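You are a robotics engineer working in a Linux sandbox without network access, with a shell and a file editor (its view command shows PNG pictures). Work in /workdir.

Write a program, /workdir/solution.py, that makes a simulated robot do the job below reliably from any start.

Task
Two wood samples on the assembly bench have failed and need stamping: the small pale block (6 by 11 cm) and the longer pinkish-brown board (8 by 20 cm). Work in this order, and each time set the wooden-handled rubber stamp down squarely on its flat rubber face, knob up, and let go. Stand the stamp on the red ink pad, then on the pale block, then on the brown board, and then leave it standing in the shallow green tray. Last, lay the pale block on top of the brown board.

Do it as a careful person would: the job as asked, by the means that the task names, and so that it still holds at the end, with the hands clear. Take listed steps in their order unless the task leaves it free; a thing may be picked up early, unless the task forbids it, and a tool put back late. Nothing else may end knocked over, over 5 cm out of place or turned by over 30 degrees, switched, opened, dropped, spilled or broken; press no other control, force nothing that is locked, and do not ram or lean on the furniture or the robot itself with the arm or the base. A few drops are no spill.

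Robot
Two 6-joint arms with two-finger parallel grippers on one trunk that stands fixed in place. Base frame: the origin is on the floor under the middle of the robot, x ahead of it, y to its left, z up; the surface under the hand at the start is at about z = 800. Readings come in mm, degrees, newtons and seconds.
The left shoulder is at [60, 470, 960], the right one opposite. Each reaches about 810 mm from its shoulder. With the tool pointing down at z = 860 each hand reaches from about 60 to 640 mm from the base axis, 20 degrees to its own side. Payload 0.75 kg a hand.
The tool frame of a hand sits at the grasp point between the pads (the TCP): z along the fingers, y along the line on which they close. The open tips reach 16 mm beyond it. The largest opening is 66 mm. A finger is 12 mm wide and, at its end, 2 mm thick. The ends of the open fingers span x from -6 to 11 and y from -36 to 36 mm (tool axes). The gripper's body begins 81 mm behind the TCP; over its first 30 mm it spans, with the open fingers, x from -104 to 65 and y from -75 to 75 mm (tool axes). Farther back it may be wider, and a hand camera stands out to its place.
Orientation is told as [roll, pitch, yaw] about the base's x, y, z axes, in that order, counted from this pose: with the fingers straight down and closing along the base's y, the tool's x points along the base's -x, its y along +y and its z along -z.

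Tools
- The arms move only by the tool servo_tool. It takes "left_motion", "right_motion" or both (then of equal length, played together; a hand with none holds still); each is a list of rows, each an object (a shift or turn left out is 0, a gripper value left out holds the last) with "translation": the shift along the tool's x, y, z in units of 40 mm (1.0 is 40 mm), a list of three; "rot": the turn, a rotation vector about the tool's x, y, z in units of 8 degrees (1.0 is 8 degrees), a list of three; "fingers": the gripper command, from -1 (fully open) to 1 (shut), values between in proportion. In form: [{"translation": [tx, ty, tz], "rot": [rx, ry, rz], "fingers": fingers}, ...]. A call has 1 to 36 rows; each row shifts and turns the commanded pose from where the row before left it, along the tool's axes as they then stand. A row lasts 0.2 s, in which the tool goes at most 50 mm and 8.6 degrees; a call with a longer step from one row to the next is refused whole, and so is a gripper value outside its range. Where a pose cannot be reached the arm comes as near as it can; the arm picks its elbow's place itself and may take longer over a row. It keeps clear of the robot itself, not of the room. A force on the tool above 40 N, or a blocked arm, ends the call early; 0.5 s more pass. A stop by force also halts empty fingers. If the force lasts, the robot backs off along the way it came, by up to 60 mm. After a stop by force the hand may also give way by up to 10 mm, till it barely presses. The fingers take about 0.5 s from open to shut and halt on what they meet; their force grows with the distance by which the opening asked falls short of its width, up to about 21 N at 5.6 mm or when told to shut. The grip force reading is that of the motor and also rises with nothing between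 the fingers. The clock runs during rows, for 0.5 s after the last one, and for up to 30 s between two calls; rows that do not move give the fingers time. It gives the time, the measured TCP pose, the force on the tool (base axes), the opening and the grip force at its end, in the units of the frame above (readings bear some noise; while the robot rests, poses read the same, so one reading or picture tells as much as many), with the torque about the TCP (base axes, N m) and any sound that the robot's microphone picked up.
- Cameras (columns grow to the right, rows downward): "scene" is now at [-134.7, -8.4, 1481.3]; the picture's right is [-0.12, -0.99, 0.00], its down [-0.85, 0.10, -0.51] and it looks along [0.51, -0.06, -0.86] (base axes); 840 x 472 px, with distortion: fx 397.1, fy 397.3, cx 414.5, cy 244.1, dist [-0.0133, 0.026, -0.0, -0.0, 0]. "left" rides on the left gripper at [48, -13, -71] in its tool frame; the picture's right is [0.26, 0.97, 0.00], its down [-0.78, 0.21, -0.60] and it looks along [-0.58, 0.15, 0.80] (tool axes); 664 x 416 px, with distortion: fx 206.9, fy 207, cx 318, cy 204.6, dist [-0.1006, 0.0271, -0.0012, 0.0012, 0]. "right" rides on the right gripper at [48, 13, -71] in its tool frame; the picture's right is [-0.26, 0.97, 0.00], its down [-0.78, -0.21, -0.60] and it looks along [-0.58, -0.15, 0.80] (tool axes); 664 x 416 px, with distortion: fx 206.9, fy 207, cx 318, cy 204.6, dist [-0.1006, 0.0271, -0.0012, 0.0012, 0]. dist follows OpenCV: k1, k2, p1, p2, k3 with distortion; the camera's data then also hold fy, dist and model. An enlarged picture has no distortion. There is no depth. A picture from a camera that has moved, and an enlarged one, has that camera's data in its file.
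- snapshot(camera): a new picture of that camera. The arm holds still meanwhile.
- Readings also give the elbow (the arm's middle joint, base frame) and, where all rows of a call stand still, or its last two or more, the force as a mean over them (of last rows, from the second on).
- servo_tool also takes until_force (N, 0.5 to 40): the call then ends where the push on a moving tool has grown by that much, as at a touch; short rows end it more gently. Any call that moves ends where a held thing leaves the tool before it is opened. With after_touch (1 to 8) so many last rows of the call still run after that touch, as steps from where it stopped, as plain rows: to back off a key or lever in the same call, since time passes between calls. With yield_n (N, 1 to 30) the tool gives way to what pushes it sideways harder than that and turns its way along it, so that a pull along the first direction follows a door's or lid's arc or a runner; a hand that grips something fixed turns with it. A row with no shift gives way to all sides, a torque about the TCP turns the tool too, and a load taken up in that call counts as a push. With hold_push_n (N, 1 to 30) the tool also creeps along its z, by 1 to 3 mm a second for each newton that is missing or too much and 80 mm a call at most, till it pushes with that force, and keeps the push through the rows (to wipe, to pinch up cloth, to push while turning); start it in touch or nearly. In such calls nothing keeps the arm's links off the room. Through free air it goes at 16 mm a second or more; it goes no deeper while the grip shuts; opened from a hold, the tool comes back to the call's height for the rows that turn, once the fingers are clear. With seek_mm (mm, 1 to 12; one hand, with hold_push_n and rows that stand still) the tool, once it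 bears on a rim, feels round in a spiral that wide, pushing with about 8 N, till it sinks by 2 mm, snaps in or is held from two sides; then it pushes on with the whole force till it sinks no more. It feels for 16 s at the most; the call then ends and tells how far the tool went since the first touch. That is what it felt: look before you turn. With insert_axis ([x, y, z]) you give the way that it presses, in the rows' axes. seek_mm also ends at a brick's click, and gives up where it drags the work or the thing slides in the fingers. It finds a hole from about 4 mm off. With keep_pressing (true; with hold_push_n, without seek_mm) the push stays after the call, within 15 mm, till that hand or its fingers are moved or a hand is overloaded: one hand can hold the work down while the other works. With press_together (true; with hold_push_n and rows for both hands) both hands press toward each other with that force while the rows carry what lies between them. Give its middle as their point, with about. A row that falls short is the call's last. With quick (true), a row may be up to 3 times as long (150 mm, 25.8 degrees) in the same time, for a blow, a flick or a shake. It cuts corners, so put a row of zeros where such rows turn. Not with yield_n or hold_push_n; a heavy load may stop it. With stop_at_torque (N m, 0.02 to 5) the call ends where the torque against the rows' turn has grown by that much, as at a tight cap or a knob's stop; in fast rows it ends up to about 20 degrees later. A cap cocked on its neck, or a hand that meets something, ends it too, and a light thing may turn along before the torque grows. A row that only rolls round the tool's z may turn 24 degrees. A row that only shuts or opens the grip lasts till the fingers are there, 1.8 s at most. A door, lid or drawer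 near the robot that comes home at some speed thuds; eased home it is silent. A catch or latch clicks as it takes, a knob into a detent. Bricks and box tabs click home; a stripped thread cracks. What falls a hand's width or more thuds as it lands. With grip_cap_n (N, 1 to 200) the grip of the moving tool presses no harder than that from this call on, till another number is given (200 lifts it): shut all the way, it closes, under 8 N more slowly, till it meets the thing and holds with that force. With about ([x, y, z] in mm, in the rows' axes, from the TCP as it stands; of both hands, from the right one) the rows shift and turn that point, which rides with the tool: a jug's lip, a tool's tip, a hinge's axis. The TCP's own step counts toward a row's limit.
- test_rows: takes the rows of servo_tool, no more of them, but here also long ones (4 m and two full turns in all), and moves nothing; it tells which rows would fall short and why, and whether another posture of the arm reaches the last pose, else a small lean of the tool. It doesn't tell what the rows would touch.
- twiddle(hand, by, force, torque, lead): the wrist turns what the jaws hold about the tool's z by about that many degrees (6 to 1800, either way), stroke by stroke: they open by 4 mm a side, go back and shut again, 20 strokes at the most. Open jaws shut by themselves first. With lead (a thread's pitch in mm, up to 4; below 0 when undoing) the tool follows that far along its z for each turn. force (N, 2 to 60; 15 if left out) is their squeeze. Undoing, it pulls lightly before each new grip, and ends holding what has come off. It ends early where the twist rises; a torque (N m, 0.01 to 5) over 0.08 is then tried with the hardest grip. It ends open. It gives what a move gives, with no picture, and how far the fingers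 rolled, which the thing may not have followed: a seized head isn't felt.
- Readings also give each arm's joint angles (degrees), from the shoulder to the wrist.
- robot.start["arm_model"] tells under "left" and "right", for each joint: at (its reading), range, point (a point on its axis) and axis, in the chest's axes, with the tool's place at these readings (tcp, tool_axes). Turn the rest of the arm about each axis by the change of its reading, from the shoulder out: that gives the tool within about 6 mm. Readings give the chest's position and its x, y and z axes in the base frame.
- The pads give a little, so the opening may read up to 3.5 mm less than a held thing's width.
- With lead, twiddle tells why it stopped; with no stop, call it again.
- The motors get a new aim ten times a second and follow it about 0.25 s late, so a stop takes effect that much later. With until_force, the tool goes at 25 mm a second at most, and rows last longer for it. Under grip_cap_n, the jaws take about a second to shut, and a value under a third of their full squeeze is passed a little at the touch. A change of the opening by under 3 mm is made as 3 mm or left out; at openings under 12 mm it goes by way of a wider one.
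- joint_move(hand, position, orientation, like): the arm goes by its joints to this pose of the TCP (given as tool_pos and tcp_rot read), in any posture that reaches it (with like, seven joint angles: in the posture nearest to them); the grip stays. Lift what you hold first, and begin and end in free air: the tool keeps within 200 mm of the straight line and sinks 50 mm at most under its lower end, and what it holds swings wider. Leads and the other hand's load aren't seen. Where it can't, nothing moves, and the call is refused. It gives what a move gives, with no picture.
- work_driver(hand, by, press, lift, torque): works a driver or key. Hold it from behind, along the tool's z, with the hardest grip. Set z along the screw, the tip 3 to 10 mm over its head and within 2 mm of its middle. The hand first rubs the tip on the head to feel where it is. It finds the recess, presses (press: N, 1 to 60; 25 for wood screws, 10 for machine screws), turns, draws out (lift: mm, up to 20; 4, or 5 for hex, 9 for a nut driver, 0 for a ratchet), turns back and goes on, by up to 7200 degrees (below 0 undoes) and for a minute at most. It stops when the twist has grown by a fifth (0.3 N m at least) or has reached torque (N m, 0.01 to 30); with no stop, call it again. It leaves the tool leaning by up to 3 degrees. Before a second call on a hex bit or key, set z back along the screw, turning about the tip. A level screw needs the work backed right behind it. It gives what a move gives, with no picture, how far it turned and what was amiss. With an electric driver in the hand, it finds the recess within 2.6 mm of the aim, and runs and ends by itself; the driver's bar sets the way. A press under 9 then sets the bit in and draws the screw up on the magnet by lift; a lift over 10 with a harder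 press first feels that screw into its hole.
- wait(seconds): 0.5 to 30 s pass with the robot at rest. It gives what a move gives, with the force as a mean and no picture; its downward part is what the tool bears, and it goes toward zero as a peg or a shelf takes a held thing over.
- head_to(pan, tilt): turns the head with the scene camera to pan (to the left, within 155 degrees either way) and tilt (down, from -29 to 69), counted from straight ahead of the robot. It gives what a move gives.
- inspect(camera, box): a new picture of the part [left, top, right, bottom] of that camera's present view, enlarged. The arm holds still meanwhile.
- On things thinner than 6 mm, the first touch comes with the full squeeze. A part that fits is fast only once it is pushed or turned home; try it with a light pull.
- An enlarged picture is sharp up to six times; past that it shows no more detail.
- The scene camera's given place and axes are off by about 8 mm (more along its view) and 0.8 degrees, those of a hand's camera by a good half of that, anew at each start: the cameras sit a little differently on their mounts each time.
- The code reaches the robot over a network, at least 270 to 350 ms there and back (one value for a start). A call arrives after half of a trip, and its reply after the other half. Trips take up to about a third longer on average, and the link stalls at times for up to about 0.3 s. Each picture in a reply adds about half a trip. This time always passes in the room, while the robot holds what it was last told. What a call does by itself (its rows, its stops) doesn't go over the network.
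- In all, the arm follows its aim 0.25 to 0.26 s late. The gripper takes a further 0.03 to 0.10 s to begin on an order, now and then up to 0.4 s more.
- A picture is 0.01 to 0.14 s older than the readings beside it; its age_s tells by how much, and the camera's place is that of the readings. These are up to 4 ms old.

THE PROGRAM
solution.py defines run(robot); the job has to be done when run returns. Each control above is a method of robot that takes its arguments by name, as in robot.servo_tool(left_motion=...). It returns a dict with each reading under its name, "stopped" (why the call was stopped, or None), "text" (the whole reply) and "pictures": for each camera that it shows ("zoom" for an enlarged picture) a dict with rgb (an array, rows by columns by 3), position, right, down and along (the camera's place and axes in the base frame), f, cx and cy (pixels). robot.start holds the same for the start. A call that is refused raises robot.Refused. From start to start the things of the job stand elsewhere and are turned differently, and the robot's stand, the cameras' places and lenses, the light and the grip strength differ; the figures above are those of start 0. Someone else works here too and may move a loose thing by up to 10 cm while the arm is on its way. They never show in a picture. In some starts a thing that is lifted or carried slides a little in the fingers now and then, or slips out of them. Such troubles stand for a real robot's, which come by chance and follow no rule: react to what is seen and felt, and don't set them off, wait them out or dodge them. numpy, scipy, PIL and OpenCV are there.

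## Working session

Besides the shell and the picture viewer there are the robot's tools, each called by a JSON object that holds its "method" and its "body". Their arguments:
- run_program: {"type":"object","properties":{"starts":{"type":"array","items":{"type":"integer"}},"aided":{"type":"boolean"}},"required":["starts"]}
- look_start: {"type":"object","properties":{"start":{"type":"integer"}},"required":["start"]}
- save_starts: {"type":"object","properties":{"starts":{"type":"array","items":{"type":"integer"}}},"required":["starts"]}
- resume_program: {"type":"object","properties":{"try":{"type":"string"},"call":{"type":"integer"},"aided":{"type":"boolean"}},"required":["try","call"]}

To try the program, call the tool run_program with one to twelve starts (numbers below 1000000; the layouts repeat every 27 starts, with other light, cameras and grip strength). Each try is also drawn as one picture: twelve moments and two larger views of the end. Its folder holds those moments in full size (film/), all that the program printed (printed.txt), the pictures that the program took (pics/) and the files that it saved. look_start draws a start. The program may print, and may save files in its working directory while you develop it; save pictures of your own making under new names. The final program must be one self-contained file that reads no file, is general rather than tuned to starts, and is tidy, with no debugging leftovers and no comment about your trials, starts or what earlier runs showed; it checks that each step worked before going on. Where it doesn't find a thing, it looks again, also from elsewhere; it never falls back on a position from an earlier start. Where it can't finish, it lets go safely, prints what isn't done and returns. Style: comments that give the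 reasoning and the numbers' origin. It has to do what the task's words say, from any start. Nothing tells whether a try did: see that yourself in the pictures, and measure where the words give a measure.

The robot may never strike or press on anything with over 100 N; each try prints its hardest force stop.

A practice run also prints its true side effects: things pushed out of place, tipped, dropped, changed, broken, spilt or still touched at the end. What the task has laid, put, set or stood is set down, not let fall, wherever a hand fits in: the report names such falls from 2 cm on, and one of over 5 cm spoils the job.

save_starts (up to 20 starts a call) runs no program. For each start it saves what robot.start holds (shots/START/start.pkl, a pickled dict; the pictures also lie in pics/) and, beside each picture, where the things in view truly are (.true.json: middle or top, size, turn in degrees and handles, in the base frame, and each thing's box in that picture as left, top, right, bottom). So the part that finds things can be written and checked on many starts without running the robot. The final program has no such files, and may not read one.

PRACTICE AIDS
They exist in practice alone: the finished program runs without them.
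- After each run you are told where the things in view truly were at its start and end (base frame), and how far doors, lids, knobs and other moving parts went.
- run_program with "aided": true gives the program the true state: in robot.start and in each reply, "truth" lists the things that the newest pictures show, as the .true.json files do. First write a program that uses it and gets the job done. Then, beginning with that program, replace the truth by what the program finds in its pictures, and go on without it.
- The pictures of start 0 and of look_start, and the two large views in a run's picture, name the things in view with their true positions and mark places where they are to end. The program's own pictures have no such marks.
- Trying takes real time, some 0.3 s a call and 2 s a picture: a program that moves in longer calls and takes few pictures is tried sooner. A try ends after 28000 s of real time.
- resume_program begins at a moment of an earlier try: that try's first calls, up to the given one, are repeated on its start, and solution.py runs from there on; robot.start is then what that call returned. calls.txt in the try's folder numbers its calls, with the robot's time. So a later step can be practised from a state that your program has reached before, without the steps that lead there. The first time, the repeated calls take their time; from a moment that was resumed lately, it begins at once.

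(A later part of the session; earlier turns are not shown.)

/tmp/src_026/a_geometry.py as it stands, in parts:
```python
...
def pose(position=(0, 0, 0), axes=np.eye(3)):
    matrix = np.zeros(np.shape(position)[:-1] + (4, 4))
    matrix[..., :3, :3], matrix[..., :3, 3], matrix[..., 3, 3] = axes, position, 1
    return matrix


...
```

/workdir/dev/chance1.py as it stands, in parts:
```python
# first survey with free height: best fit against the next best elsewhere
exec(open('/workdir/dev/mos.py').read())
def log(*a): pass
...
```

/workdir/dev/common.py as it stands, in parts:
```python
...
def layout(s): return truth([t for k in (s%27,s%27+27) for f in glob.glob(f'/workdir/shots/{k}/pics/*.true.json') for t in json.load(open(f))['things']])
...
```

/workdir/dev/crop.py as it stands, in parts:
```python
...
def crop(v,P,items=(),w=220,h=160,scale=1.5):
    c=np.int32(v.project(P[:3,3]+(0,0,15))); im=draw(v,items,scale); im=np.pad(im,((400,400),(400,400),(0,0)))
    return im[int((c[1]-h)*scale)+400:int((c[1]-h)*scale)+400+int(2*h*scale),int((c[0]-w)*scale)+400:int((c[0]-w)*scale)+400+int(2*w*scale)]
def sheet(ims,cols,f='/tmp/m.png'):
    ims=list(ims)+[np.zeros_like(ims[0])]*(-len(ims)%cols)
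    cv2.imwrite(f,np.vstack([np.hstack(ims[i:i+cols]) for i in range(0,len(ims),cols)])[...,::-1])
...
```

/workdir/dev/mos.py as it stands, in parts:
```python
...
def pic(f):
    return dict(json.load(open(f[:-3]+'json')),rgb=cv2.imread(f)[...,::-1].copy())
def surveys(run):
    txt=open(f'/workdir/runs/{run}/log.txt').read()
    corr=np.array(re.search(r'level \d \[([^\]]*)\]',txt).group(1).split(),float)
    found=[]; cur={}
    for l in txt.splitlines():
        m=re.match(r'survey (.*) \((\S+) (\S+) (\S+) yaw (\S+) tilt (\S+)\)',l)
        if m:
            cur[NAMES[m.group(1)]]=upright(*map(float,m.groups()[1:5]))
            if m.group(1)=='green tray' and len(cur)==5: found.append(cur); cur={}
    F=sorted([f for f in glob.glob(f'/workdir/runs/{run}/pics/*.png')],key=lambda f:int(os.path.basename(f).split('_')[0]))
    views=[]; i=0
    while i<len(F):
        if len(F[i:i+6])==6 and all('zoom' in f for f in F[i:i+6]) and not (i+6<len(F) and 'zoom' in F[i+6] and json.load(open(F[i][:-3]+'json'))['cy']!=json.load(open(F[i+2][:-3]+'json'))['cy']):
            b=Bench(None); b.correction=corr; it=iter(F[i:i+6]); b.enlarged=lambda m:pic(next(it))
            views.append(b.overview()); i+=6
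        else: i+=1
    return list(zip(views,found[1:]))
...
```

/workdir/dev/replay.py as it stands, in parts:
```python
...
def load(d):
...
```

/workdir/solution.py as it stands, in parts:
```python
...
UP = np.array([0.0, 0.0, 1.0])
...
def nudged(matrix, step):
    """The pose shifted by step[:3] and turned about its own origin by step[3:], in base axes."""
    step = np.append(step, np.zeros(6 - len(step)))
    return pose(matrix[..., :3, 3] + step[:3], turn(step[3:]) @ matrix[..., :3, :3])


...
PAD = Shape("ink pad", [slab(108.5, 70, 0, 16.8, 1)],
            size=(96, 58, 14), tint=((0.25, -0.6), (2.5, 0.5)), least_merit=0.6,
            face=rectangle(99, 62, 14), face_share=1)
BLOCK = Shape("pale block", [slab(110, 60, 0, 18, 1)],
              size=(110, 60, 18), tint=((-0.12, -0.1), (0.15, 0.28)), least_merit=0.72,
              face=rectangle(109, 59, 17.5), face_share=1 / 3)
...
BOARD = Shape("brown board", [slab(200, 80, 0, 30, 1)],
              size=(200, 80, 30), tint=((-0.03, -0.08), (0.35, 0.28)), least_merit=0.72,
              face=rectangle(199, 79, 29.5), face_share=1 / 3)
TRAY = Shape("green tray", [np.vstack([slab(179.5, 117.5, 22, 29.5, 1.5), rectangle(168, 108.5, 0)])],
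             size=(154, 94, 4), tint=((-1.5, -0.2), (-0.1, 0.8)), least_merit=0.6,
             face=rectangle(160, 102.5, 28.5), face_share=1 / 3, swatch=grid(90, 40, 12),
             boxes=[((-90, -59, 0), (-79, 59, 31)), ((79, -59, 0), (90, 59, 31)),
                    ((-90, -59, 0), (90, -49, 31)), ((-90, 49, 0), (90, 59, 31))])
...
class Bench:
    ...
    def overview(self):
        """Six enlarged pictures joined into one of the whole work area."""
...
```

{"method": "run_program", "body": {"starts": [5001,5002,5003,5004,5005,5006,5007,5008,5009,5010,5011,5012]}}

```text
start 5001: the program ran to its end; ended at 288 s after 182 calls; force stops 0; side effects: none; picture: runs/027_start5001/film.png
truly, at the start (base frame, mm): rubber stamp middle [365.0, 141.0, 839.0], turned -15.0 degrees; ink pad top [565.0, 196.0, 814.0], turned -143.0 degrees; ash test piece middle [318.0, 276.0, 809.0], turned 71.0 degrees; walnut sample board middle [350.0, 47.0, 815.0], turned 0.0 degrees; kit tray top [404.0, -121.0, 804.0], turned -140.0 degrees; kit tray middle [404.0, -121.0, 815.0], turned -140.0 degrees; carpenter pencil middle [475.0, 577.0, 803.0], turned -92.0 degrees; moisture meter power button middle [570.0, 577.0, 836.0], slid to -0.0 (shut 0.0, open 5.0); moisture meter middle [570.0, 599.0, 814.0], turned 0.0 degrees; ink pad middle [587.0, 167.0, 808.0], turned -143.0 degrees
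truly, at the end (base frame, mm): rubber stamp middle [402.0, -119.0, 843.0], turned 40.0 degrees; ink pad top [565.0, 196.0, 814.0], turned -143.0 degrees; ash test piece middle [350.0, 46.0, 839.0], turned -180.0 degrees; walnut sample board middle [350.0, 47.0, 815.0], turned 0.0 degrees; kit tray top [404.0, -121.0, 804.0], turned -140.0 degrees; carpenter pencil middle [475.0, 577.0, 803.0], turned -92.0 degrees; stool leg middle [500.0, -470.0, 814.0], turned -90.0 degrees; stool leg middle [550.0, -470.0, 814.0], turned -90.0 degrees; moisture meter power button middle [570.0, 577.0, 836.0], slid to -0.0 (shut 0.0, open 5.0); moisture meter middle [570.0, 599.0, 814.0], turned 0.0 degrees; clamps drawer middle [390.0, -435.0, 668.0], slid to 0.0 (shut 0.0, open 312.0)
truly, parts that move: moisture meter power button slides from 0 (shut) to 5 (open) mm: -0 at the start, -0 to -0 on the way, -0 at the end; clamps drawer slides from 0 (shut) to 312 (open) mm: 0 at the start, 0 to 0 on the way, 0 at the end; abrasives drawer slides from 0 (shut) to 312 (open) mm: 0 at the start, 0 to 0 on the way, 0 at the end; palm sander run button slides from 0 (shut) to 5 (open) mm: -0 at the start, -0 to -0 on the way, -0 at the end; cordless driver trigger slides from 0 (shut) to 5 (open) mm: -0 at the start, -0 to -0 on the way, -0 at the end; palm sander pad turns from 0 (shut) to 360 (open) degrees: 0 at the start, 0 to 0 on the way, 0 at the end; cordless driver direction slider slides from 0 (shut) to 12 (open) mm: -0 at the start, -0 to -0 on the way, -0 at the end; bits drawer slides from 0 (shut) to 312 (open) mm: 0 at the start, 0 to 0 on the way, 0 at the end

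start 5002: the program ran to its end; ended at 294 s after 185 calls; force stops 0; side effects: none; picture: runs/027_start5002/film.png
truly, at the start (base frame, mm): rubber stamp middle [426.0, 241.0, 839.0], turned 146.0 degrees; ink pad top [543.0, 251.0, 814.0], turned -175.0 degrees; ash test piece middle [260.0, 383.0, 809.0], turned -150.0 degrees; walnut sample board middle [288.0, 130.0, 815.0], turned -88.0 degrees; kit tray top [601.0, 56.0, 804.0], turned -169.0 degrees; abrasives drawer middle [390.0, 95.0, 668.0], slid to 0.0 (shut 0.0, open 312.0); kit tray middle [601.0, 56.0, 815.0], turned -169.0 degrees; ink pad middle [546.0, 215.0, 808.0], turned -175.0 degrees; carpenter pencil middle [475.0, 577.0, 803.0], turned -92.0 degrees
truly, at the end (base frame, mm): rubber stamp middle [601.0, 55.0, 843.0], turned 10.0 degrees; ink pad top [543.0, 251.0, 814.0], turned -175.0 degrees; ash test piece middle [288.0, 130.0, 839.0], turned 92.0 degrees; walnut sample board middle [288.0, 130.0, 815.0], turned -88.0 degrees; kit tray top [601.0, 56.0, 804.0], turned -169.0 degrees; carpenter pencil middle [475.0, 577.0, 803.0], turned -92.0 degrees; stool leg middle [500.0, -470.0, 814.0], turned -90.0 degrees; stool leg middle [550.0, -470.0, 814.0], turned -90.0 degrees; clamps drawer middle [390.0, -435.0, 668.0], slid to 0.0 (shut 0.0, open 312.0)
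truly, parts that move: abrasives drawer slides from 0 (shut) to 312 (open) mm: 0 at the start, 0 to 0 on the way, 0 at the end; clamps drawer slides from 0 (shut) to 312 (open) mm: 0 at the start, 0 to 0 on the way, 0 at the end; palm sander run button slides from 0 (shut) to 5 (open) mm: -0 at the start, -0 to -0 on the way, -0 at the end; cordless driver trigger slides from 0 (shut) to 5 (open) mm: -0 at the start, -0 to -0 on the way, -0 at the end; cordless driver direction slider slides from 0 (shut) to 12 (open) mm: -0 at the start, -0 to -0 on the way, -0 at the end; palm sander pad turns from 0 (shut) to 360 (open) degrees: 0 at the start, 0 to 0 on the way, 0 at the end; moisture meter power button slides from 0 (shut) to 5 (open) mm: -0 at the start, -0 to -0 on the way, -0 at the end; bits drawer slides from 0 (shut) to 312 (open) mm: 0 at the start, 0 to 0 on the way, 0 at the end

start 5003: the program ran to its end; ended at 295 s after 197 calls; force stops 0; side effects: none; picture: runs/027_start5003/film.png
truly, at the start (base frame, mm): rubber stamp middle [438.0, 131.0, 839.0], turned 124.0 degrees; ink pad top [603.0, 50.0, 814.0], turned 26.0 degrees; ash test piece middle [426.0, 353.0, 809.0], turned -43.0 degrees; walnut sample board middle [269.0, -15.0, 815.0], turned 105.0 degrees; kit tray top [546.0, -126.0, 804.0], turned -166.0 degrees; kit tray middle [546.0, -126.0, 815.0], turned -166.0 degrees; ink pad middle [587.0, 83.0, 808.0], turned 26.0 degrees; palm sander run button middle [738.0, 140.0, 900.0], slid to -0.0 (shut 0.0, open 5.0); moisture meter power button middle [570.0, 600.0, 836.0], slid to -0.0 (shut 0.0, open 5.0); carpenter pencil middle [475.0, 627.0, 803.0], turned -92.0 degrees; cordless driver trigger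 middle [797.0, 310.0, 948.0], slid to -0.0 (shut 0.0, open 5.0); driver battery middle [820.0, 310.0, 1039.0], turned -90.0 degrees; moisture meter middle [570.0, 622.0, 814.0], turned 0.0 degrees; sander battery middle [780.0, 140.0, 934.0], turned -90.0 degrees; cordless driver direction slider middle [820.0, 286.0, 978.0], slid to -0.0 (shut 0.0, open 12.0)
truly, at the end (base frame, mm): rubber stamp middle [548.0, -125.0, 843.0], turned 14.0 degrees; ink pad top [603.0, 50.0, 814.0], turned 26.0 degrees; ash test piece middle [267.0, -15.0, 839.0], turned -75.0 degrees; walnut sample board middle [269.0, -15.0, 815.0], turned 105.0 degrees; kit tray top [546.0, -126.0, 804.0], turned -166.0 degrees; stool leg middle [500.0, -420.0, 814.0], turned -90.0 degrees; carpenter pencil middle [475.0, 627.0, 803.0], turned -92.0 degrees; stool leg middle [550.0, -420.0, 814.0], turned -90.0 degrees
truly, parts that move: palm sander run button slides from 0 (shut) to 5 (open) mm: -0 at the start, -0 to -0 on the way, -0 at the end; moisture meter power button slides from 0 (shut) to 5 (open) mm: -0 at the start, -0 to -0 on the way, -0 at the end; cordless driver trigger slides from 0 (shut) to 5 (open) mm: -0 at the start, -0 to -0 on the way, -0 at the end; cordless driver direction slider slides from 0 (shut) to 12 (open) mm: -0 at the start, -0 to -0 on the way, -0 at the end; abrasives drawer slides from 0 (shut) to 312 (open) mm: 0 at the start, 0 to 0 on the way, 0 at the end; palm sander pad turns from 0 (shut) to 360 (open) degrees: 0 at the start, 0 to 0 on the way, 0 at the end; bits drawer slides from 0 (shut) to 312 (open) mm: 0 at the start, 0 to 0 on the way, 0 at the end; clamps drawer slides from 0 (shut) to 312 (open) mm: 0 at the start, 0 to 0 on the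 way, 0 at the end

start 5004: the program ran to its end; ended at 290 s after 183 calls; force stops 0; side effects: none; picture: runs/027_start5004/film.png
truly, at the start (base frame, mm): rubber stamp middle [367.0, 203.0, 839.0], turned 151.0 degrees; ink pad top [617.0, 220.0, 814.0], turned 85.0 degrees; ash test piece middle [273.0, 336.0, 809.0], turned -103.0 degrees; walnut sample board middle [350.0, 108.0, 815.0], turned 0.0 degrees; kit tray top [568.0, 8.0, 804.0], turned 18.0 degrees; kit tray middle [568.0, 8.0, 815.0], turned 18.0 degrees; ink pad middle [581.0, 223.0, 808.0], turned 85.0 degrees; carpenter pencil middle [475.0, 627.0, 803.0], turned -92.0 degrees; moisture meter power button middle [570.0, 638.0, 836.0], slid to -0.0 (shut 0.0, open 5.0)
truly, at the end (base frame, mm): rubber stamp middle [561.0, 4.0, 843.0], turned -161.0 degrees; ink pad top [617.0, 220.0, 814.0], turned 85.0 degrees; ash test piece middle [351.0, 107.0, 839.0], turned 0.0 degrees; walnut sample board middle [350.0, 108.0, 815.0], turned 0.0 degrees; kit tray top [568.0, 8.0, 804.0], turned 18.0 degrees; stool leg middle [500.0, -420.0, 814.0], turned -90.0 degrees; carpenter pencil middle [475.0, 627.0, 803.0], turned -92.0 degrees; stool leg middle [550.0, -420.0, 814.0], turned -90.0 degrees
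truly, parts that move: moisture meter power button slides from 0 (shut) to 5 (open) mm: -0 at the start, -0 to -0 on the way, -0 at the end; abrasives drawer slides from 0 (shut) to 312 (open) mm: 0 at the start, 0 to 0 on the way, 0 at the end; palm sander run button slides from 0 (shut) to 5 (open) mm: -0 at the start, -0 to -0 on the way, -0 at the end; cordless driver trigger slides from 0 (shut) to 5 (open) mm: -0 at the start, -0 to -0 on the way, -0 at the end; palm sander pad turns from 0 (shut) to 360 (open) degrees: 0 at the start, 0 to 0 on the way, 0 at the end; cordless driver direction slider slides from 0 (shut) to 12 (open) mm: -0 at the start, -0 to -0 on the way, -0 at the end; bits drawer slides from 0 (shut) to 312 (open) mm: 0 at the start, 0 to 0 on the way, 0 at the end; clamps drawer slides from 0 (shut) to 312 (open) mm: 0 at the start, 0 to 0 on the way, 0 at the end

start 5005: the program ran to its end; ended at 380 s after 233 calls; force stops 0; side effects: none; picture: runs/027_start5005/film.png
truly, at the start (base frame, mm): rubber stamp middle [434.0, 131.0, 839.0], turned -122.0 degrees; ink pad top [615.0, 103.0, 814.0], turned 139.0 degrees; ash test piece middle [381.0, 307.0, 809.0], turned -3.0 degrees; walnut sample board middle [330.0, 58.0, 815.0], turned -90.0 degrees; kit tray top [616.0, -116.0, 804.0], turned 173.0 degrees; kit tray middle [616.0, -116.0, 815.0], turned 173.0 degrees; ink pad middle [591.0, 75.0, 808.0], turned 139.0 degrees; abrasives drawer middle [440.0, 95.0, 668.0], slid to 0.0 (shut 0.0, open 312.0)
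truly, at the end (base frame, mm): rubber stamp middle [619.0, -114.0, 843.0], turned 173.0 degrees; ink pad top [615.0, 103.0, 814.0], turned 139.0 degrees; ash test piece middle [329.0, 57.0, 839.0], turned -90.0 degrees; walnut sample board middle [330.0, 58.0, 815.0], turned -89.0 degrees; kit tray top [616.0, -116.0, 804.0], turned 173.0 degrees; stool leg middle [550.0, -470.0, 814.0], turned -90.0 degrees; carpenter pencil middle [525.0, 577.0, 803.0], turned -92.0 degrees
truly, parts that move: abrasives drawer slides from 0 (shut) to 312 (open) mm: 0 at the start, 0 to 0 on the way, 0 at the end; palm sander run button slides from 0 (shut) to 5 (open) mm: -0 at the start, -0 to -0 on the way, -0 at the end; palm sander pad turns from 0 (shut) to 360 (open) degrees: 0 at the start, 0 to 0 on the way, 0 at the end; cordless driver trigger slides from 0 (shut) to 5 (open) mm: -0 at the start, -0 to -0 on the way, -0 at the end; cordless driver direction slider slides from 0 (shut) to 12 (open) mm: -0 at the start, -0 to -0 on the way, -0 at the end; moisture meter power button slides from 0 (shut) to 5 (open) mm: -0 at the start, -0 to -0 on the way, -0 at the end; bits drawer slides from 0 (shut) to 312 (open) mm: 0 at the start, 0 to 0 on the way, 0 at the end; clamps drawer slides from 0 (shut) to 312 (open) mm: 0 at the start, 0 to 0 on the way, 0 at the end
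pale block to brown board: the left arm stopped: stopped in row 1 (left hand): the held thing left the tool; the commanded pose is now the measured one
pale block to brown board: the pale block isn't where it was

start 5006: the program ran to its end; ended at 295 s after 190 calls; force stops 0; side effects: none; picture: runs/027_start5006/film.png
truly, at the start (base frame, mm): rubber stamp middle [414.0, 313.0, 839.0], turned 111.0 degrees; ink pad top [561.0, 238.0, 814.0], turned 17.0 degrees; ash test piece middle [296.0, 390.0, 809.0], turned -177.0 degrees; walnut sample board middle [314.0, 152.0, 815.0], turned -21.0 degrees; kit tray top [544.0, -28.0, 804.0], turned -119.0 degrees; kit tray middle [544.0, -28.0, 815.0], turned -119.0 degrees; carpenter pencil middle [475.0, 577.0, 803.0], turned -92.0 degrees; ink pad middle [551.0, 273.0, 808.0], turned 17.0 degrees; moisture meter power button middle [570.0, 702.0, 836.0], slid to -0.0 (shut 0.0, open 5.0)
truly, at the end (base frame, mm): rubber stamp middle [544.0, -29.0, 843.0], turned -120.0 degrees; ink pad top [562.0, 238.0, 814.0], turned 17.0 degrees; ash test piece middle [314.0, 151.0, 839.0], turned 159.0 degrees; walnut sample board middle [314.0, 152.0, 815.0], turned -21.0 degrees; kit tray top [544.0, -28.0, 804.0], turned -119.0 degrees; stool leg middle [500.0, -470.0, 814.0], turned -90.0 degrees; carpenter pencil middle [475.0, 577.0, 803.0], turned -92.0 degrees; stool leg middle [550.0, -470.0, 814.0], turned -90.0 degrees
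truly, parts that move: moisture meter power button slides from 0 (shut) to 5 (open) mm: -0 at the start, -0 to -0 on the way, -0 at the end; clamps drawer slides from 0 (shut) to 312 (open) mm: 0 at the start, 0 to 0 on the way, 0 at the end; abrasives drawer slides from 0 (shut) to 312 (open) mm: 0 at the start, 0 to 0 on the way, 0 at the end; bits drawer slides from 0 (shut) to 312 (open) mm: 0 at the start, 0 to 0 on the way, 0 at the end; palm sander run button slides from 0 (shut) to 5 (open) mm: -0 at the start, -0 to -0 on the way, -0 at the end; cordless driver trigger slides from 0 (shut) to 5 (open) mm: -0 at the start, -0 to -0 on the way, -0 at the end; cordless driver direction slider slides from 0 (shut) to 12 (open) mm: -0 at the start, -0 to -0 on the way, -0 at the end; palm sander pad turns from 0 (shut) to 360 (open) degrees: 0 at the start, 0 to 0 on the way, 0 at the end
pale block to brown board: the pale block isn't where it was

start 5007: the program ran to its end; ended at 386 s after 232 calls; force stops 0; side effects: none; picture: runs/027_start5007/film.png
truly, at the start (base frame, mm): rubber stamp middle [380.0, -14.0, 839.0], turned -44.0 degrees; ink pad top [609.0, 43.0, 814.0], turned 24.0 degrees; ash test piece middle [308.0, 207.0, 809.0], turned 53.0 degrees; walnut sample board middle [351.0, -147.0, 815.0], turned 165.0 degrees; kit tray top [471.0, -282.0, 804.0], turned -179.0 degrees; kit tray middle [471.0, -282.0, 815.0], turned -179.0 degrees; ink pad middle [594.0, 76.0, 808.0], turned 24.0 degrees; stool leg middle [500.0, -470.0, 814.0], turned -90.0 degrees; palm sander run button middle [738.0, 90.0, 900.0], slid to -0.0 (shut 0.0, open 5.0); stool leg middle [550.0, -470.0, 814.0], turned -90.0 degrees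; moisture meter power button middle [570.0, 450.0, 836.0], slid to -0.0 (shut 0.0, open 5.0)
truly, at the end (base frame, mm): rubber stamp middle [472.0, -283.0, 843.0], turned 2.0 degrees; ink pad top [609.0, 43.0, 814.0], turned 24.0 degrees; ash test piece middle [351.0, -146.0, 839.0], turned -15.0 degrees; walnut sample board middle [351.0, -147.0, 815.0], turned 165.0 degrees; kit tray top [471.0, -282.0, 804.0], turned -179.0 degrees; stool leg middle [500.0, -470.0, 814.0], turned -90.0 degrees; carpenter pencil middle [475.0, 577.0, 803.0], turned -92.0 degrees; kit tray middle [471.0, -282.0, 815.0], turned -179.0 degrees; stool leg middle [550.0, -470.0, 814.0], turned -90.0 degrees; moisture meter power button middle [570.0, 450.0, 836.0], slid to -0.0 (shut 0.0, open 5.0); clamps drawer middle [390.0, -435.0, 668.0], slid to 0.0 (shut 0.0, open 312.0); moisture meter middle [570.0, 472.0, 814.0], turned 0.0 degrees
truly, parts that move: palm sander run button slides from 0 (shut) to 5 (open) mm: -0 at the start, -0 to -0 on the way, -0 at the end; moisture meter power button slides from 0 (shut) to 5 (open) mm: -0 at the start, -0 to -0 on the way, -0 at the end; clamps drawer slides from 0 (shut) to 312 (open) mm: 0 at the start, 0 to 0 on the way, 0 at the end; abrasives drawer slides from 0 (shut) to 312 (open) mm: 0 at the start, 0 to 0 on the way, 0 at the end; palm sander pad turns from 0 (shut) to 360 (open) degrees: 0 at the start, 0 to 0 on the way, 0 at the end; cordless driver trigger slides from 0 (shut) to 5 (open) mm: -0 at the start, -0 to -0 on the way, -0 at the end; cordless driver direction slider slides from 0 (shut) to 12 (open) mm: -0 at the start, -0 to -0 on the way, -0 at the end
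pale block to brown board: the pale block isn't where it was

start 5008: the program ran to its end; ended at 328 s after 209 calls; force stops 0; side effects: none; picture: runs/027_start5008/film.png
truly, at the start (base frame, mm): rubber stamp middle [314.0, 136.0, 839.0], turned 167.0 degrees; ink pad top [636.0, 159.0, 814.0], turned 82.0 degrees; ash test piece middle [285.0, 279.0, 809.0], turned -5.0 degrees; walnut sample board middle [278.0, -31.0, 815.0], turned -105.0 degrees; kit tray top [605.0, -67.0, 804.0], turned 89.0 degrees; kit tray middle [605.0, -67.0, 815.0], turned 89.0 degrees; ink pad middle [600.0, 164.0, 808.0], turned 82.0 degrees; palm sander run button middle [738.0, 90.0, 900.0], slid to -0.0 (shut 0.0, open 5.0)
truly, at the end (base frame, mm): rubber stamp middle [607.0, -65.0, 843.0], turned 90.0 degrees; ink pad top [636.0, 159.0, 814.0], turned 82.0 degrees; ash test piece middle [280.0, -30.0, 839.0], turned -105.0 degrees; walnut sample board middle [278.0, -31.0, 815.0], turned -105.0 degrees; kit tray top [605.0, -67.0, 804.0], turned 89.0 degrees; stool leg middle [500.0, -470.0, 814.0], turned -90.0 degrees; carpenter pencil middle [475.0, 577.0, 803.0], turned -92.0 degrees; stool leg middle [550.0, -470.0, 814.0], turned -90.0 degrees; moisture meter power button middle [570.0, 570.0, 836.0], slid to -0.0 (shut 0.0, open 5.0)
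truly, parts that move: palm sander run button slides from 0 (shut) to 5 (open) mm: -0 at the start, -0 to -0 on the way, -0 at the end; moisture meter power button slides from 0 (shut) to 5 (open) mm: -0 at the start, -0 to -0 on the way, -0 at the end; clamps drawer slides from 0 (shut) to 312 (open) mm: 0 at the start, 0 to 0 on the way, 0 at the end; abrasives drawer slides from 0 (shut) to 312 (open) mm: 0 at the start, 0 to 0 on the way, 0 at the end; palm sander pad turns from 0 (shut) to 360 (open) degrees: 0 at the start, 0 to 0 on the way, 0 at the end; cordless driver trigger slides from 0 (shut) to 5 (open) mm: -0 at the start, -0 to -0 on the way, -0 at the end; cordless driver direction slider slides from 0 (shut) to 12 (open) mm: -0 at the start, -0 to -0 on the way, -0 at the end; bits drawer slides from 0 (shut) to 312 (open) mm: 0 at the start, 0 to 0 on the way, 0 at the end
pale block to brown board: the pale block isn't where it was

start 5009: the program ran to its end; ended at 388 s after 244 calls; force stops 0; side effects: none; picture: runs/027_start5009/film.png
truly, at the start (base frame, mm): rubber stamp middle [395.0, 34.0, 839.0], turned 117.0 degrees; ink pad top [537.0, 52.0, 814.0], turned -132.0 degrees; ash test piece middle [384.0, 149.0, 809.0], turned -126.0 degrees; walnut sample board middle [350.0, -104.0, 815.0], turned 0.0 degrees; kit tray top [462.0, -273.0, 804.0], turned -116.0 degrees; ink pad middle [564.0, 28.0, 808.0], turned -132.0 degrees; abrasives drawer middle [390.0, 45.0, 668.0], slid to 0.0 (shut 0.0, open 312.0); kit tray middle [462.0, -273.0, 815.0], turned -116.0 degrees; moisture meter power button middle [570.0, 426.0, 836.0], slid to -0.0 (shut 0.0, open 5.0); moisture meter middle [570.0, 448.0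, 814.0], turned 0.0 degrees; palm sander run button middle [738.0, 40.0, 900.0], slid to -0.0 (shut 0.0, open 5.0)
truly, at the end (base frame, mm): rubber stamp middle [463.0, -272.0, 843.0], turned 63.0 degrees; ink pad top [537.0, 52.0, 814.0], turned -132.0 degrees; ash test piece middle [350.0, -103.0, 839.0], turned -180.0 degrees; walnut sample board middle [350.0, -104.0, 815.0], turned 0.0 degrees; kit tray top [462.0, -273.0, 804.0], turned -117.0 degrees; stool leg middle [500.0, -520.0, 814.0], turned -90.0 degrees; carpenter pencil middle [475.0, 527.0, 803.0], turned -92.0 degrees; kit tray middle [462.0, -273.0, 815.0], turned -117.0 degrees; stool leg middle [550.0, -520.0, 814.0], turned -90.0 degrees; moisture meter power button middle [570.0, 426.0, 836.0], slid to -0.0 (shut 0.0, open 5.0); clamps drawer middle [390.0, -485.0, 668.0], slid to 0.0 (shut 0.0, open 312.0); moisture meter middle [570.0, 448.0, 814.0], turned 0.0 degrees
truly, parts that move: abrasives drawer slides from 0 (shut) to 312 (open) mm: 0 at the start, 0 to 0 on the way, 0 at the end; moisture meter power button slides from 0 (shut) to 5 (open) mm: -0 at the start, -0 to -0 on the way, -0 at the end; palm sander run button slides from 0 (shut) to 5 (open) mm: -0 at the start, -0 to -0 on the way, -0 at the end; clamps drawer slides from 0 (shut) to 312 (open) mm: 0 at the start, 0 to 0 on the way, 0 at the end; palm sander pad turns from 0 (shut) to 360 (open) degrees: 0 at the start, 0 to 0 on the way, 0 at the end; cordless driver trigger slides from 0 (shut) to 5 (open) mm: -0 at the start, -0 to -0 on the way, -0 at the end; cordless driver direction slider slides from 0 (shut) to 12 (open) mm: -0 at the start, -0 to -0 on the way, -0 at the end
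pale block to brown board: a finger came down on the pale block

start 5010: the program ran to its end; ended at 285 s after 180 calls; force stops 0; side effects: none; picture: runs/027_start5010/film.png
truly, at the start (base frame, mm): rubber stamp middle [445.0, 113.0, 839.0], turned 132.0 degrees; ink pad top [603.0, 118.0, 814.0], turned 161.0 degrees; ash test piece middle [440.0, 268.0, 809.0], turned -45.0 degrees; walnut sample board middle [280.0, -29.0, 815.0], turned -70.0 degrees; kit tray top [471.0, -186.0, 804.0], turned 135.0 degrees; kit tray middle [471.0, -186.0, 815.0], turned 135.0 degrees; ink pad middle [591.0, 84.0, 808.0], turned 161.0 degrees; carpenter pencil middle [475.0, 577.0, 803.0], turned -92.0 degrees
truly, at the end (base frame, mm): rubber stamp middle [475.0, -184.0, 843.0], turned 134.0 degrees; ink pad top [603.0, 118.0, 814.0], turned 161.0 degrees; ash test piece middle [281.0, -30.0, 839.0], turned -71.0 degrees; walnut sample board middle [280.0, -29.0, 815.0], turned -70.0 degrees; kit tray top [471.0, -186.0, 804.0], turned 135.0 degrees; stool leg middle [500.0, -470.0, 814.0], turned -90.0 degrees; carpenter pencil middle [475.0, 577.0, 803.0], turned -92.0 degrees; stool leg middle [550.0, -470.0, 814.0], turned -90.0 degrees; clamps drawer middle [390.0, -435.0, 668.0], slid to 0.0 (shut 0.0, open 312.0)
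truly, parts that move: clamps drawer slides from 0 (shut) to 312 (open) mm: 0 at the start, 0 to 0 on the way, 0 at the end; abrasives drawer slides from 0 (shut) to 312 (open) mm: 0 at the start, 0 to 0 on the way, 0 at the end; palm sander run button slides from 0 (shut) to 5 (open) mm: -0 at the start, -0 to -0 on the way, -0 at the end; cordless driver trigger slides from 0 (shut) to 5 (open) mm: -0 at the start, -0 to -0 on the way, -0 at the end; moisture meter power button slides from 0 (shut) to 5 (open) mm: -0 at the start, -0 to -0 on the way, -0 at the end; cordless driver direction slider slides from 0 (shut) to 12 (open) mm: -0 at the start, -0 to -0 on the way, -0 at the end; palm sander pad turns from 0 (shut) to 360 (open) degrees: 0 at the start, 0 to 0 on the way, 0 at the end; bits drawer slides from 0 (shut) to 312 (open) mm: 0 at the start, 0 to 0 on the way, 0 at the end

start 5011: the program ran to its end; ended at 271 s after 168 calls; force stops 0; side effects: none; picture: runs/027_start5011/film.png
truly, at the start (base frame, mm): rubber stamp middle [496.0, 292.0, 839.0], turned -97.0 degrees; ink pad top [589.0, 261.0, 814.0], turned -109.0 degrees; ash test piece middle [376.0, 345.0, 809.0], turned 41.0 degrees; walnut sample board middle [305.0, 183.0, 815.0], turned -167.0 degrees; kit tray top [453.0, -45.0, 804.0], turned -100.0 degrees; kit tray middle [453.0, -45.0, 815.0], turned -100.0 degrees; carpenter pencil middle [475.0, 577.0, 803.0], turned -92.0 degrees; ink pad middle [623.0, 249.0, 808.0], turned -109.0 degrees; palm sander run button middle [738.0, 90.0, 900.0], slid to -0.0 (shut 0.0, open 5.0); sander battery middle [780.0, 90.0, 934.0], turned -90.0 degrees
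truly, at the end (base frame, mm): rubber stamp middle [452.0, -44.0, 843.0], turned -98.0 degrees; ink pad top [589.0, 261.0, 814.0], turned -109.0 degrees; ash test piece middle [306.0, 182.0, 839.0], turned 13.0 degrees; walnut sample board middle [305.0, 183.0, 815.0], turned -167.0 degrees; kit tray top [453.0, -45.0, 804.0], turned -100.0 degrees; stool leg middle [500.0, -470.0, 814.0], turned -90.0 degrees; carpenter pencil middle [475.0, 577.0, 803.0], turned -92.0 degrees; stool leg middle [550.0, -470.0, 814.0], turned -90.0 degrees; clamps drawer middle [390.0, -435.0, 668.0], slid to 0.0 (shut 0.0, open 312.0)
truly, parts that move: palm sander run button slides from 0 (shut) to 5 (open) mm: -0 at the start, -0 to -0 on the way, -0 at the end; clamps drawer slides from 0 (shut) to 312 (open) mm: 0 at the start, 0 to 0 on the way, 0 at the end; cordless driver trigger slides from 0 (shut) to 5 (open) mm: -0 at the start, -0 to -0 on the way, -0 at the end; cordless driver direction slider slides from 0 (shut) to 12 (open) mm: -0 at the start, -0 to -0 on the way, -0 at the end; abrasives drawer slides from 0 (shut) to 312 (open) mm: 0 at the start, 0 to 0 on the way, 0 at the end; palm sander pad turns from 0 (shut) to 360 (open) degrees: 0 at the start, 0 to 0 on the way, 0 at the end; bits drawer slides from 0 (shut) to 312 (open) mm: 0 at the start, 0 to 0 on the way, 0 at the end; thickness gauge lifting lever turns from 0 (shut) to 35 (open) degrees: -0 at the start, -0 to -0 on the way, -0 at the end

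start 5012: the program ran to its end; ended at 376 s after 229 calls; force stops 0; side effects: none; picture: runs/027_start5012/film.png
truly, at the start (base frame, mm): rubber stamp middle [419.0, 210.0, 839.0], turned -160.0 degrees; ink pad top [619.0, 130.0, 814.0], turned 24.0 degrees; ash test piece middle [386.0, 393.0, 809.0], turned -121.0 degrees; walnut sample board middle [347.0, 89.0, 815.0], turned 178.0 degrees; kit tray top [419.0, -65.0, 804.0], turned -146.0 degrees; kit tray middle [419.0, -65.0, 815.0], turned -146.0 degrees; carpenter pencil middle [475.0, 577.0, 803.0], turned -92.0 degrees; ink pad middle [604.0, 163.0, 808.0], turned 24.0 degrees; moisture meter power button middle [570.0, 654.0, 836.0], slid to -0.0 (shut 0.0, open 5.0); palm sander run button middle [738.0, 90.0, 900.0], slid to -0.0 (shut 0.0, open 5.0); moisture meter middle [570.0, 676.0, 814.0], turned 0.0 degrees; cordless driver trigger middle [797.0, 260.0, 948.0], slid to -0.0 (shut 0.0, open 5.0); beech dowel middle [670.0, 610.0, 805.0], turned -80.0 degrees; sander battery middle [780.0, 90.0, 934.0], turned -90.0 degrees; bits drawer middle [390.0, 625.0, 668.0], slid to 0.0 (shut 0.0, open 312.0); driver battery middle [820.0, 260.0, 1039.0], turned -90.0 degrees
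truly, at the end (base frame, mm): rubber stamp middle [417.0, -67.0, 843.0], turned 34.0 degrees; ink pad top [619.0, 130.0, 814.0], turned 24.0 degrees; ash test piece middle [347.0, 89.0, 839.0], turned -3.0 degrees; walnut sample board middle [347.0, 89.0, 815.0], turned 178.0 degrees; kit tray top [419.0, -65.0, 804.0], turned -146.0 degrees; stool leg middle [500.0, -470.0, 814.0], turned -90.0 degrees; carpenter pencil middle [475.0, 577.0, 803.0], turned -92.0 degrees; stool leg middle [550.0, -470.0, 814.0], turned -90.0 degrees; clamps drawer middle [390.0, -435.0, 668.0], slid to 0.0 (shut 0.0, open 312.0)
truly, parts that move: moisture meter power button slides from 0 (shut) to 5 (open) mm: -0 at the start, -0 to -0 on the way, -0 at the end; palm sander run button slides from 0 (shut) to 5 (open) mm: -0 at the start, -0 to -0 on the way, -0 at the end; cordless driver trigger slides from 0 (shut) to 5 (open) mm: -0 at the start, -0 to -0 on the way, -0 at the end; bits drawer slides from 0 (shut) to 312 (open) mm: 0 at the start, 0 to 0 on the way, 0 at the end; clamps drawer slides from 0 (shut) to 312 (open) mm: 0 at the start, 0 to 0 on the way, 0 at the end; abrasives drawer slides from 0 (shut) to 312 (open) mm: 0 at the start, 0 to 0 on the way, 0 at the end; cordless driver direction slider slides from 0 (shut) to 12 (open) mm: -0 at the start, -0 to -0 on the way, -0 at the end; palm sander pad turns from 0 (shut) to 360 (open) degrees: 0 at the start, 0 to 0 on the way, 0 at the end
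pale block to brown board: the pale block isn't where it was
pale block to brown board: the left arm stopped: stopped in row 5 (left hand): the held thing left the tool; the commanded pose is now the measured one
```

```bash
cd /workdir; cp solution.py /tmp/final_027.py; cat > dev/steps.py <<'EOF'
# contact sheet: the stamp in each survey of final-build runs
exec(open('/workdir/dev/mos.py').read())
def overviews(run):
    F=sorted(glob.glob(f'/workdir/runs/{run}/pics/*.png'),key=lambda f:int(os.path.basename(f).split('_')[0]))
    i=0
    while i<len(F):
        J=[json.load(open(f[:-3]+'json')) for f in F[i:i+6]] if len(F[i:i+6])==6 and all('zoom' in f for f in F[i:i+6]) else None
        if J and J[0]['cy']==J[2]['cy']==J[4]['cy'] and J[1]['cy']==J[3]['cy']==J[5]['cy'] and J[0]['cx']==J[1]['cx'] and J[4]['cx']==J[5]['cx']:
            b=Bench(None); it=iter(F[i:i+6]); b.enlarged=lambda m:pic(next(it)); yield b.overview(); i+=6
        else: i+=1
rows=[]
for run in sys.argv[2:]:
    V=list(overviews(run)); T=layout(int(run.split('start')[1])); print(run,len(V))
    spots=[T[PAD],T[BLOCK],T[BOARD],T[TRAY],T[BOARD]]
    ims=[cv2.resize(crop(v,nudged(P,15*UP),w=150,h=140,scale=1),None,fx=.6,fy=.6,interpolation=cv2.INTER_AREA) for v,P in zip(V[1:5]+V[-1:],spots)]
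    cv2.putText(ims[0],run[-4:],(2,16),0,.6,(255,255,0),2); rows+=ims
sheet(rows,10,sys.argv[1])
EOF
python3 dev/steps.py /tmp/m.png $(cd runs; ls -d 027_*) | tr '\n' ';'
```

```text
027_start5001 0;Traceback (most recent call last):
  File "/workdir/dev/steps.py", line 16, in <module>
    cv2.putText(ims[0],run[-4:],(2,16),0,.6,(255,255,0),2); rows+=ims
                ~~~^^^
IndexError: list index out of range
```

View /tmp/m.png

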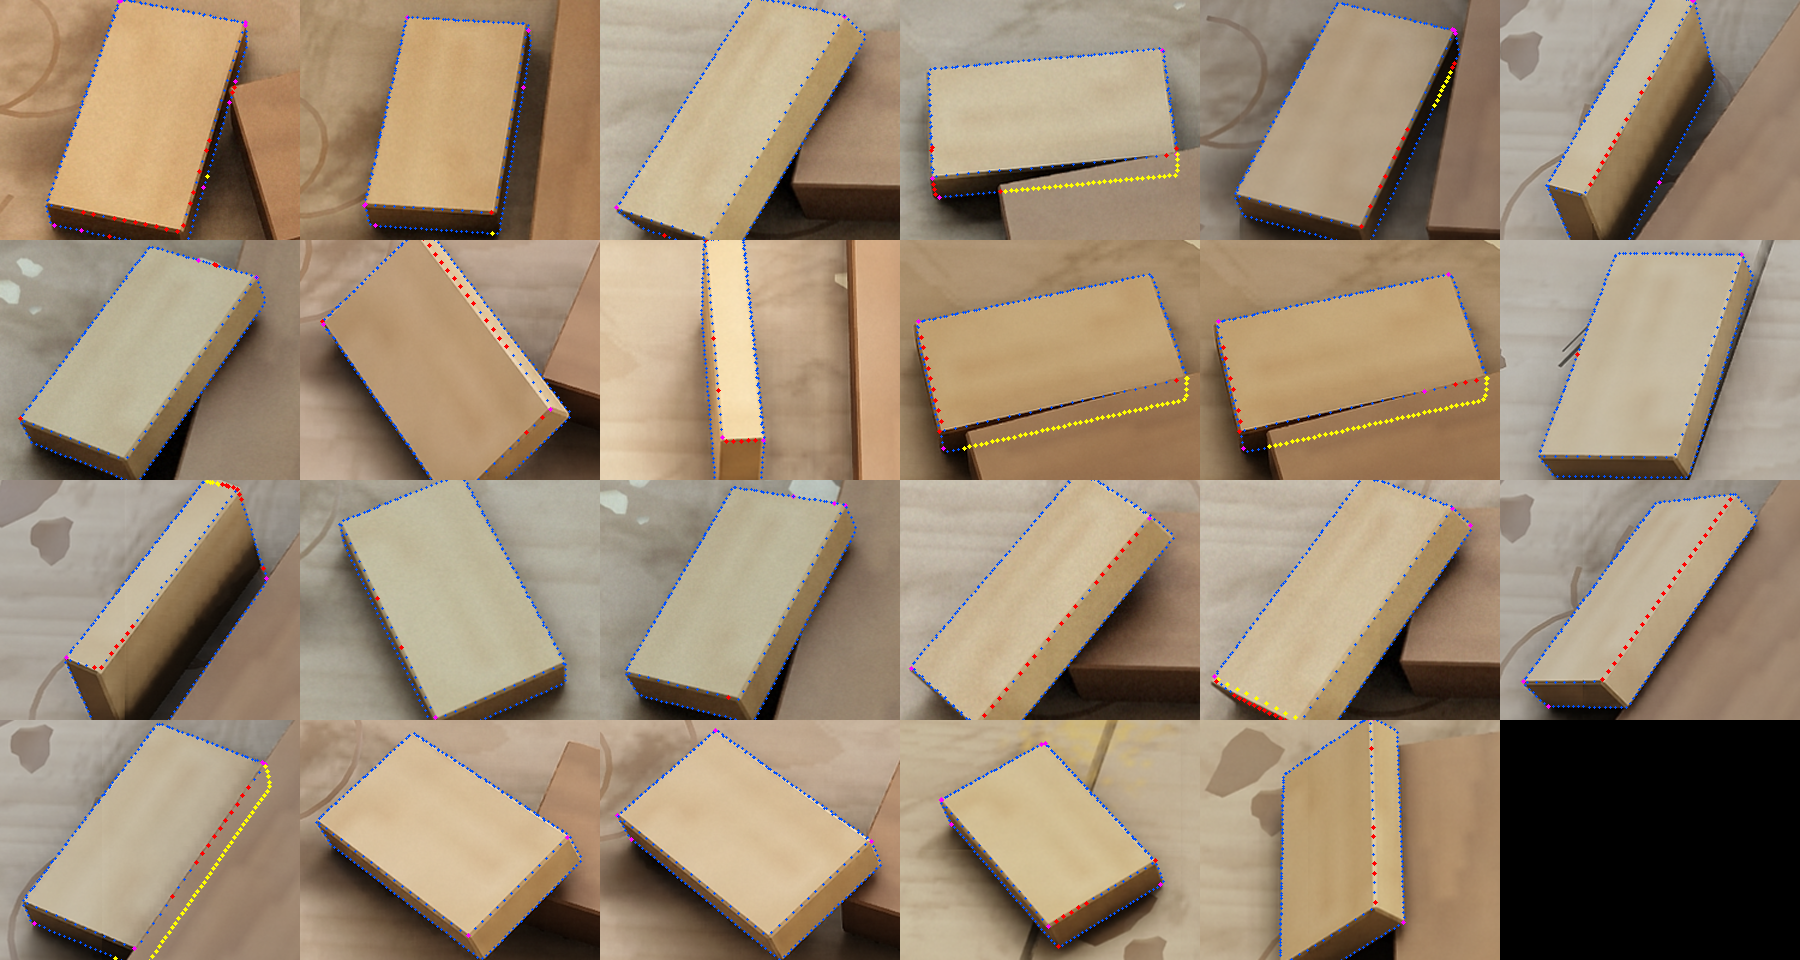

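```bash
cd /workdir; python3 - <<'EOF'
import glob,json,os
F=sorted(glob.glob('/workdir/runs/027_start5001/pics/*zoom.png'),key=lambda f:int(os.path.basename(f).split('_')[0]))
for f in F[:8]:
    j=json.load(open(f[:-3]+'json')); print(os.path.basename(f),round(j['cx']),round(j['cy']))
EOF
sed -i "s/if J and J\[0\].*:$/if J and all(abs(j['cy']-J[k%2]['cy'])<12 and abs(j['cx']-J[k-k%2]['cx'])<12 for k,j in enumerate(J)):/" dev/steps.py; rm /tmp/m.png; python3 dev/steps.py /tmp/m.png $(cd runs; ls -d 027_*) | tr '\n' ';'; ls -la /tmp/m.png
```

```text
009_zoom.png 1232 465
010_zoom.png 1232 11
011_zoom.png 420 464
012_zoom.png 420 12
013_zoom.png -392 465
014_zoom.png -392 11
032_zoom.png 670 385
043_zoom.png 671 404
027_start5001 6;027_start5002 6;027_start5003 6;027_start5004 6;027_start5005 8;027_start5006 7;027_start5007 8;027_start5008 7;027_start5009 8;027_start5010 6;027_start5011 6;027_start5012 8;-rw-r--r-- 1 agent agent 2657664 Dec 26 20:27 /tmp/m.png
```

View /tmp/m.png

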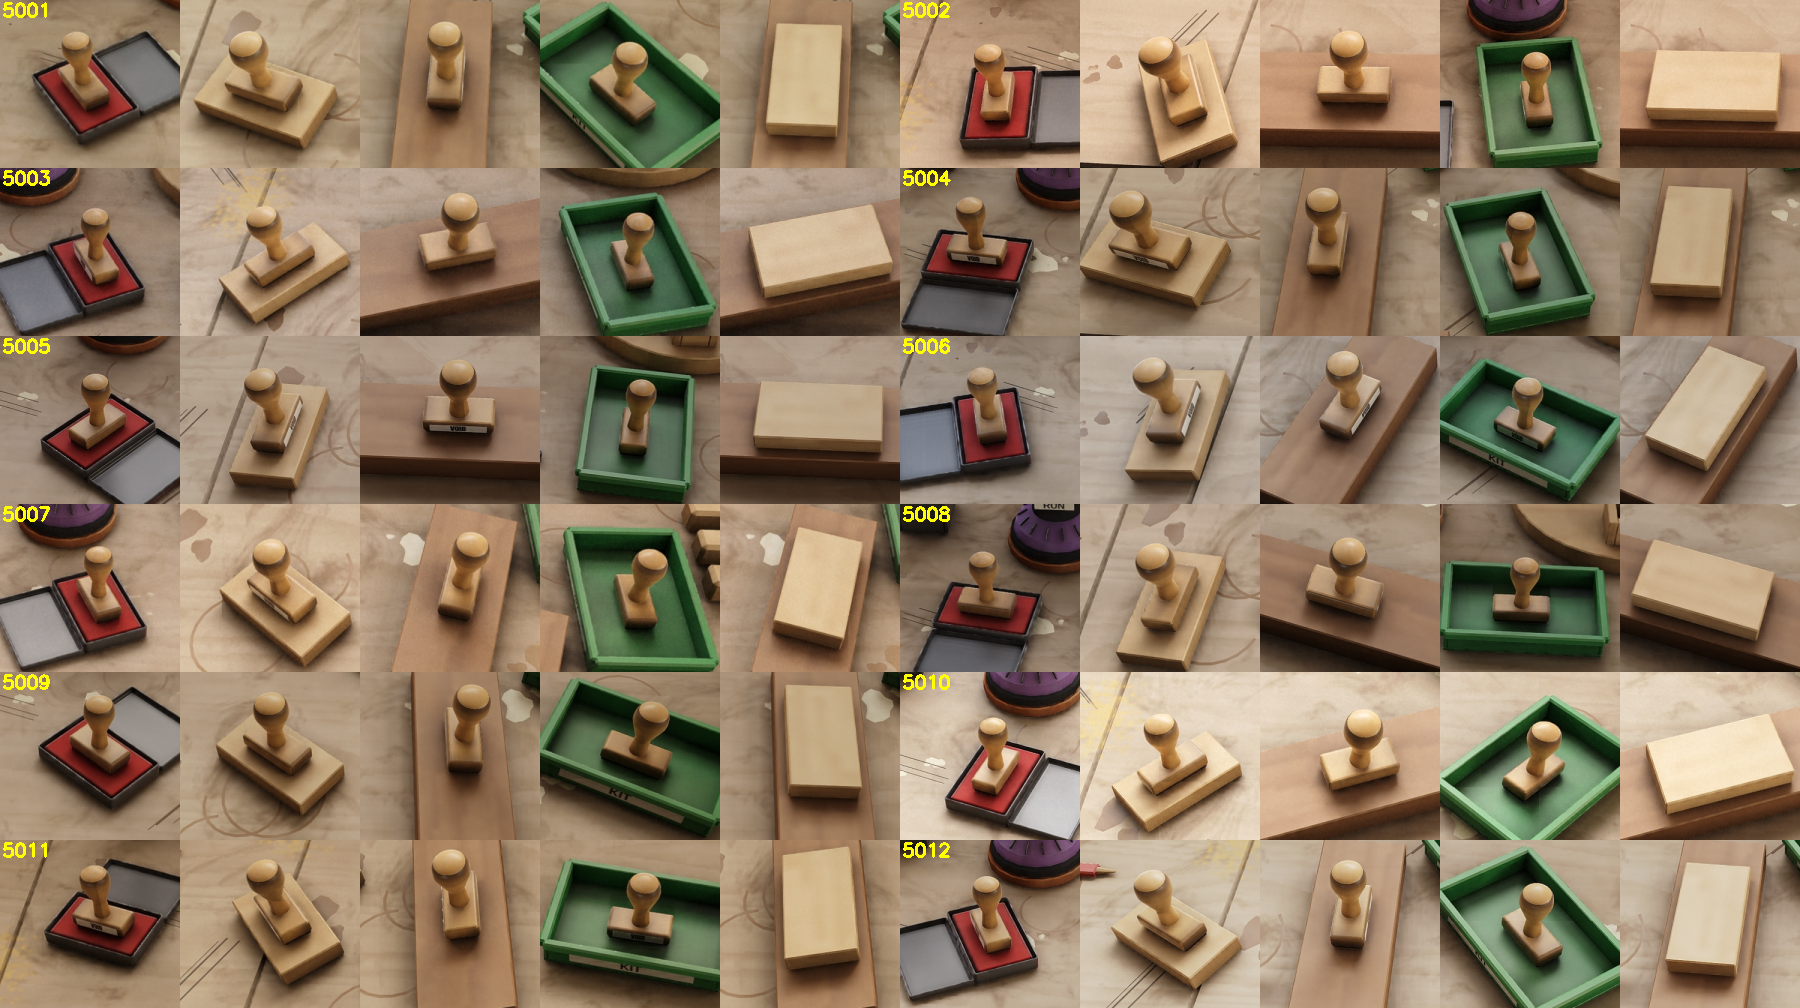

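```bash
cd /workdir; cat > dev/after.py <<'EOF'
src=open('/workdir/dev/steps.py').read().split('rows=[]')[0]; exec(src)
rows=[]
for run in sys.argv[2:]:
    V=list(overviews(run))[4:]; T=layout(int(run.split('start')[1])); P=pose((T[BLOCK][:3,3]+T[BOARD][:3,3])/2)
    ims=[cv2.resize(crop(v,P,w=520,h=290,scale=1),None,fx=.36,fy=.36,interpolation=cv2.INTER_AREA) for v in V]
    cv2.putText(ims[0],run[-4:],(2,16),0,.6,(255,255,0),2); rows+=(ims+[0*ims[0]]*4)[:4]
sheet(rows,4,sys.argv[1])
EOF
python3 dev/after.py /tmp/m.png 027_start5005 027_start5006 027_start5007 027_start5008 027_start5009 027_start5012; ls runs/027_start5009; cat runs/027_start5009/printed.txt
```

```text
calls.txt
film
film.png
pics
printed.txt
solution.py
pale block to brown board: a finger came down on the pale block
```

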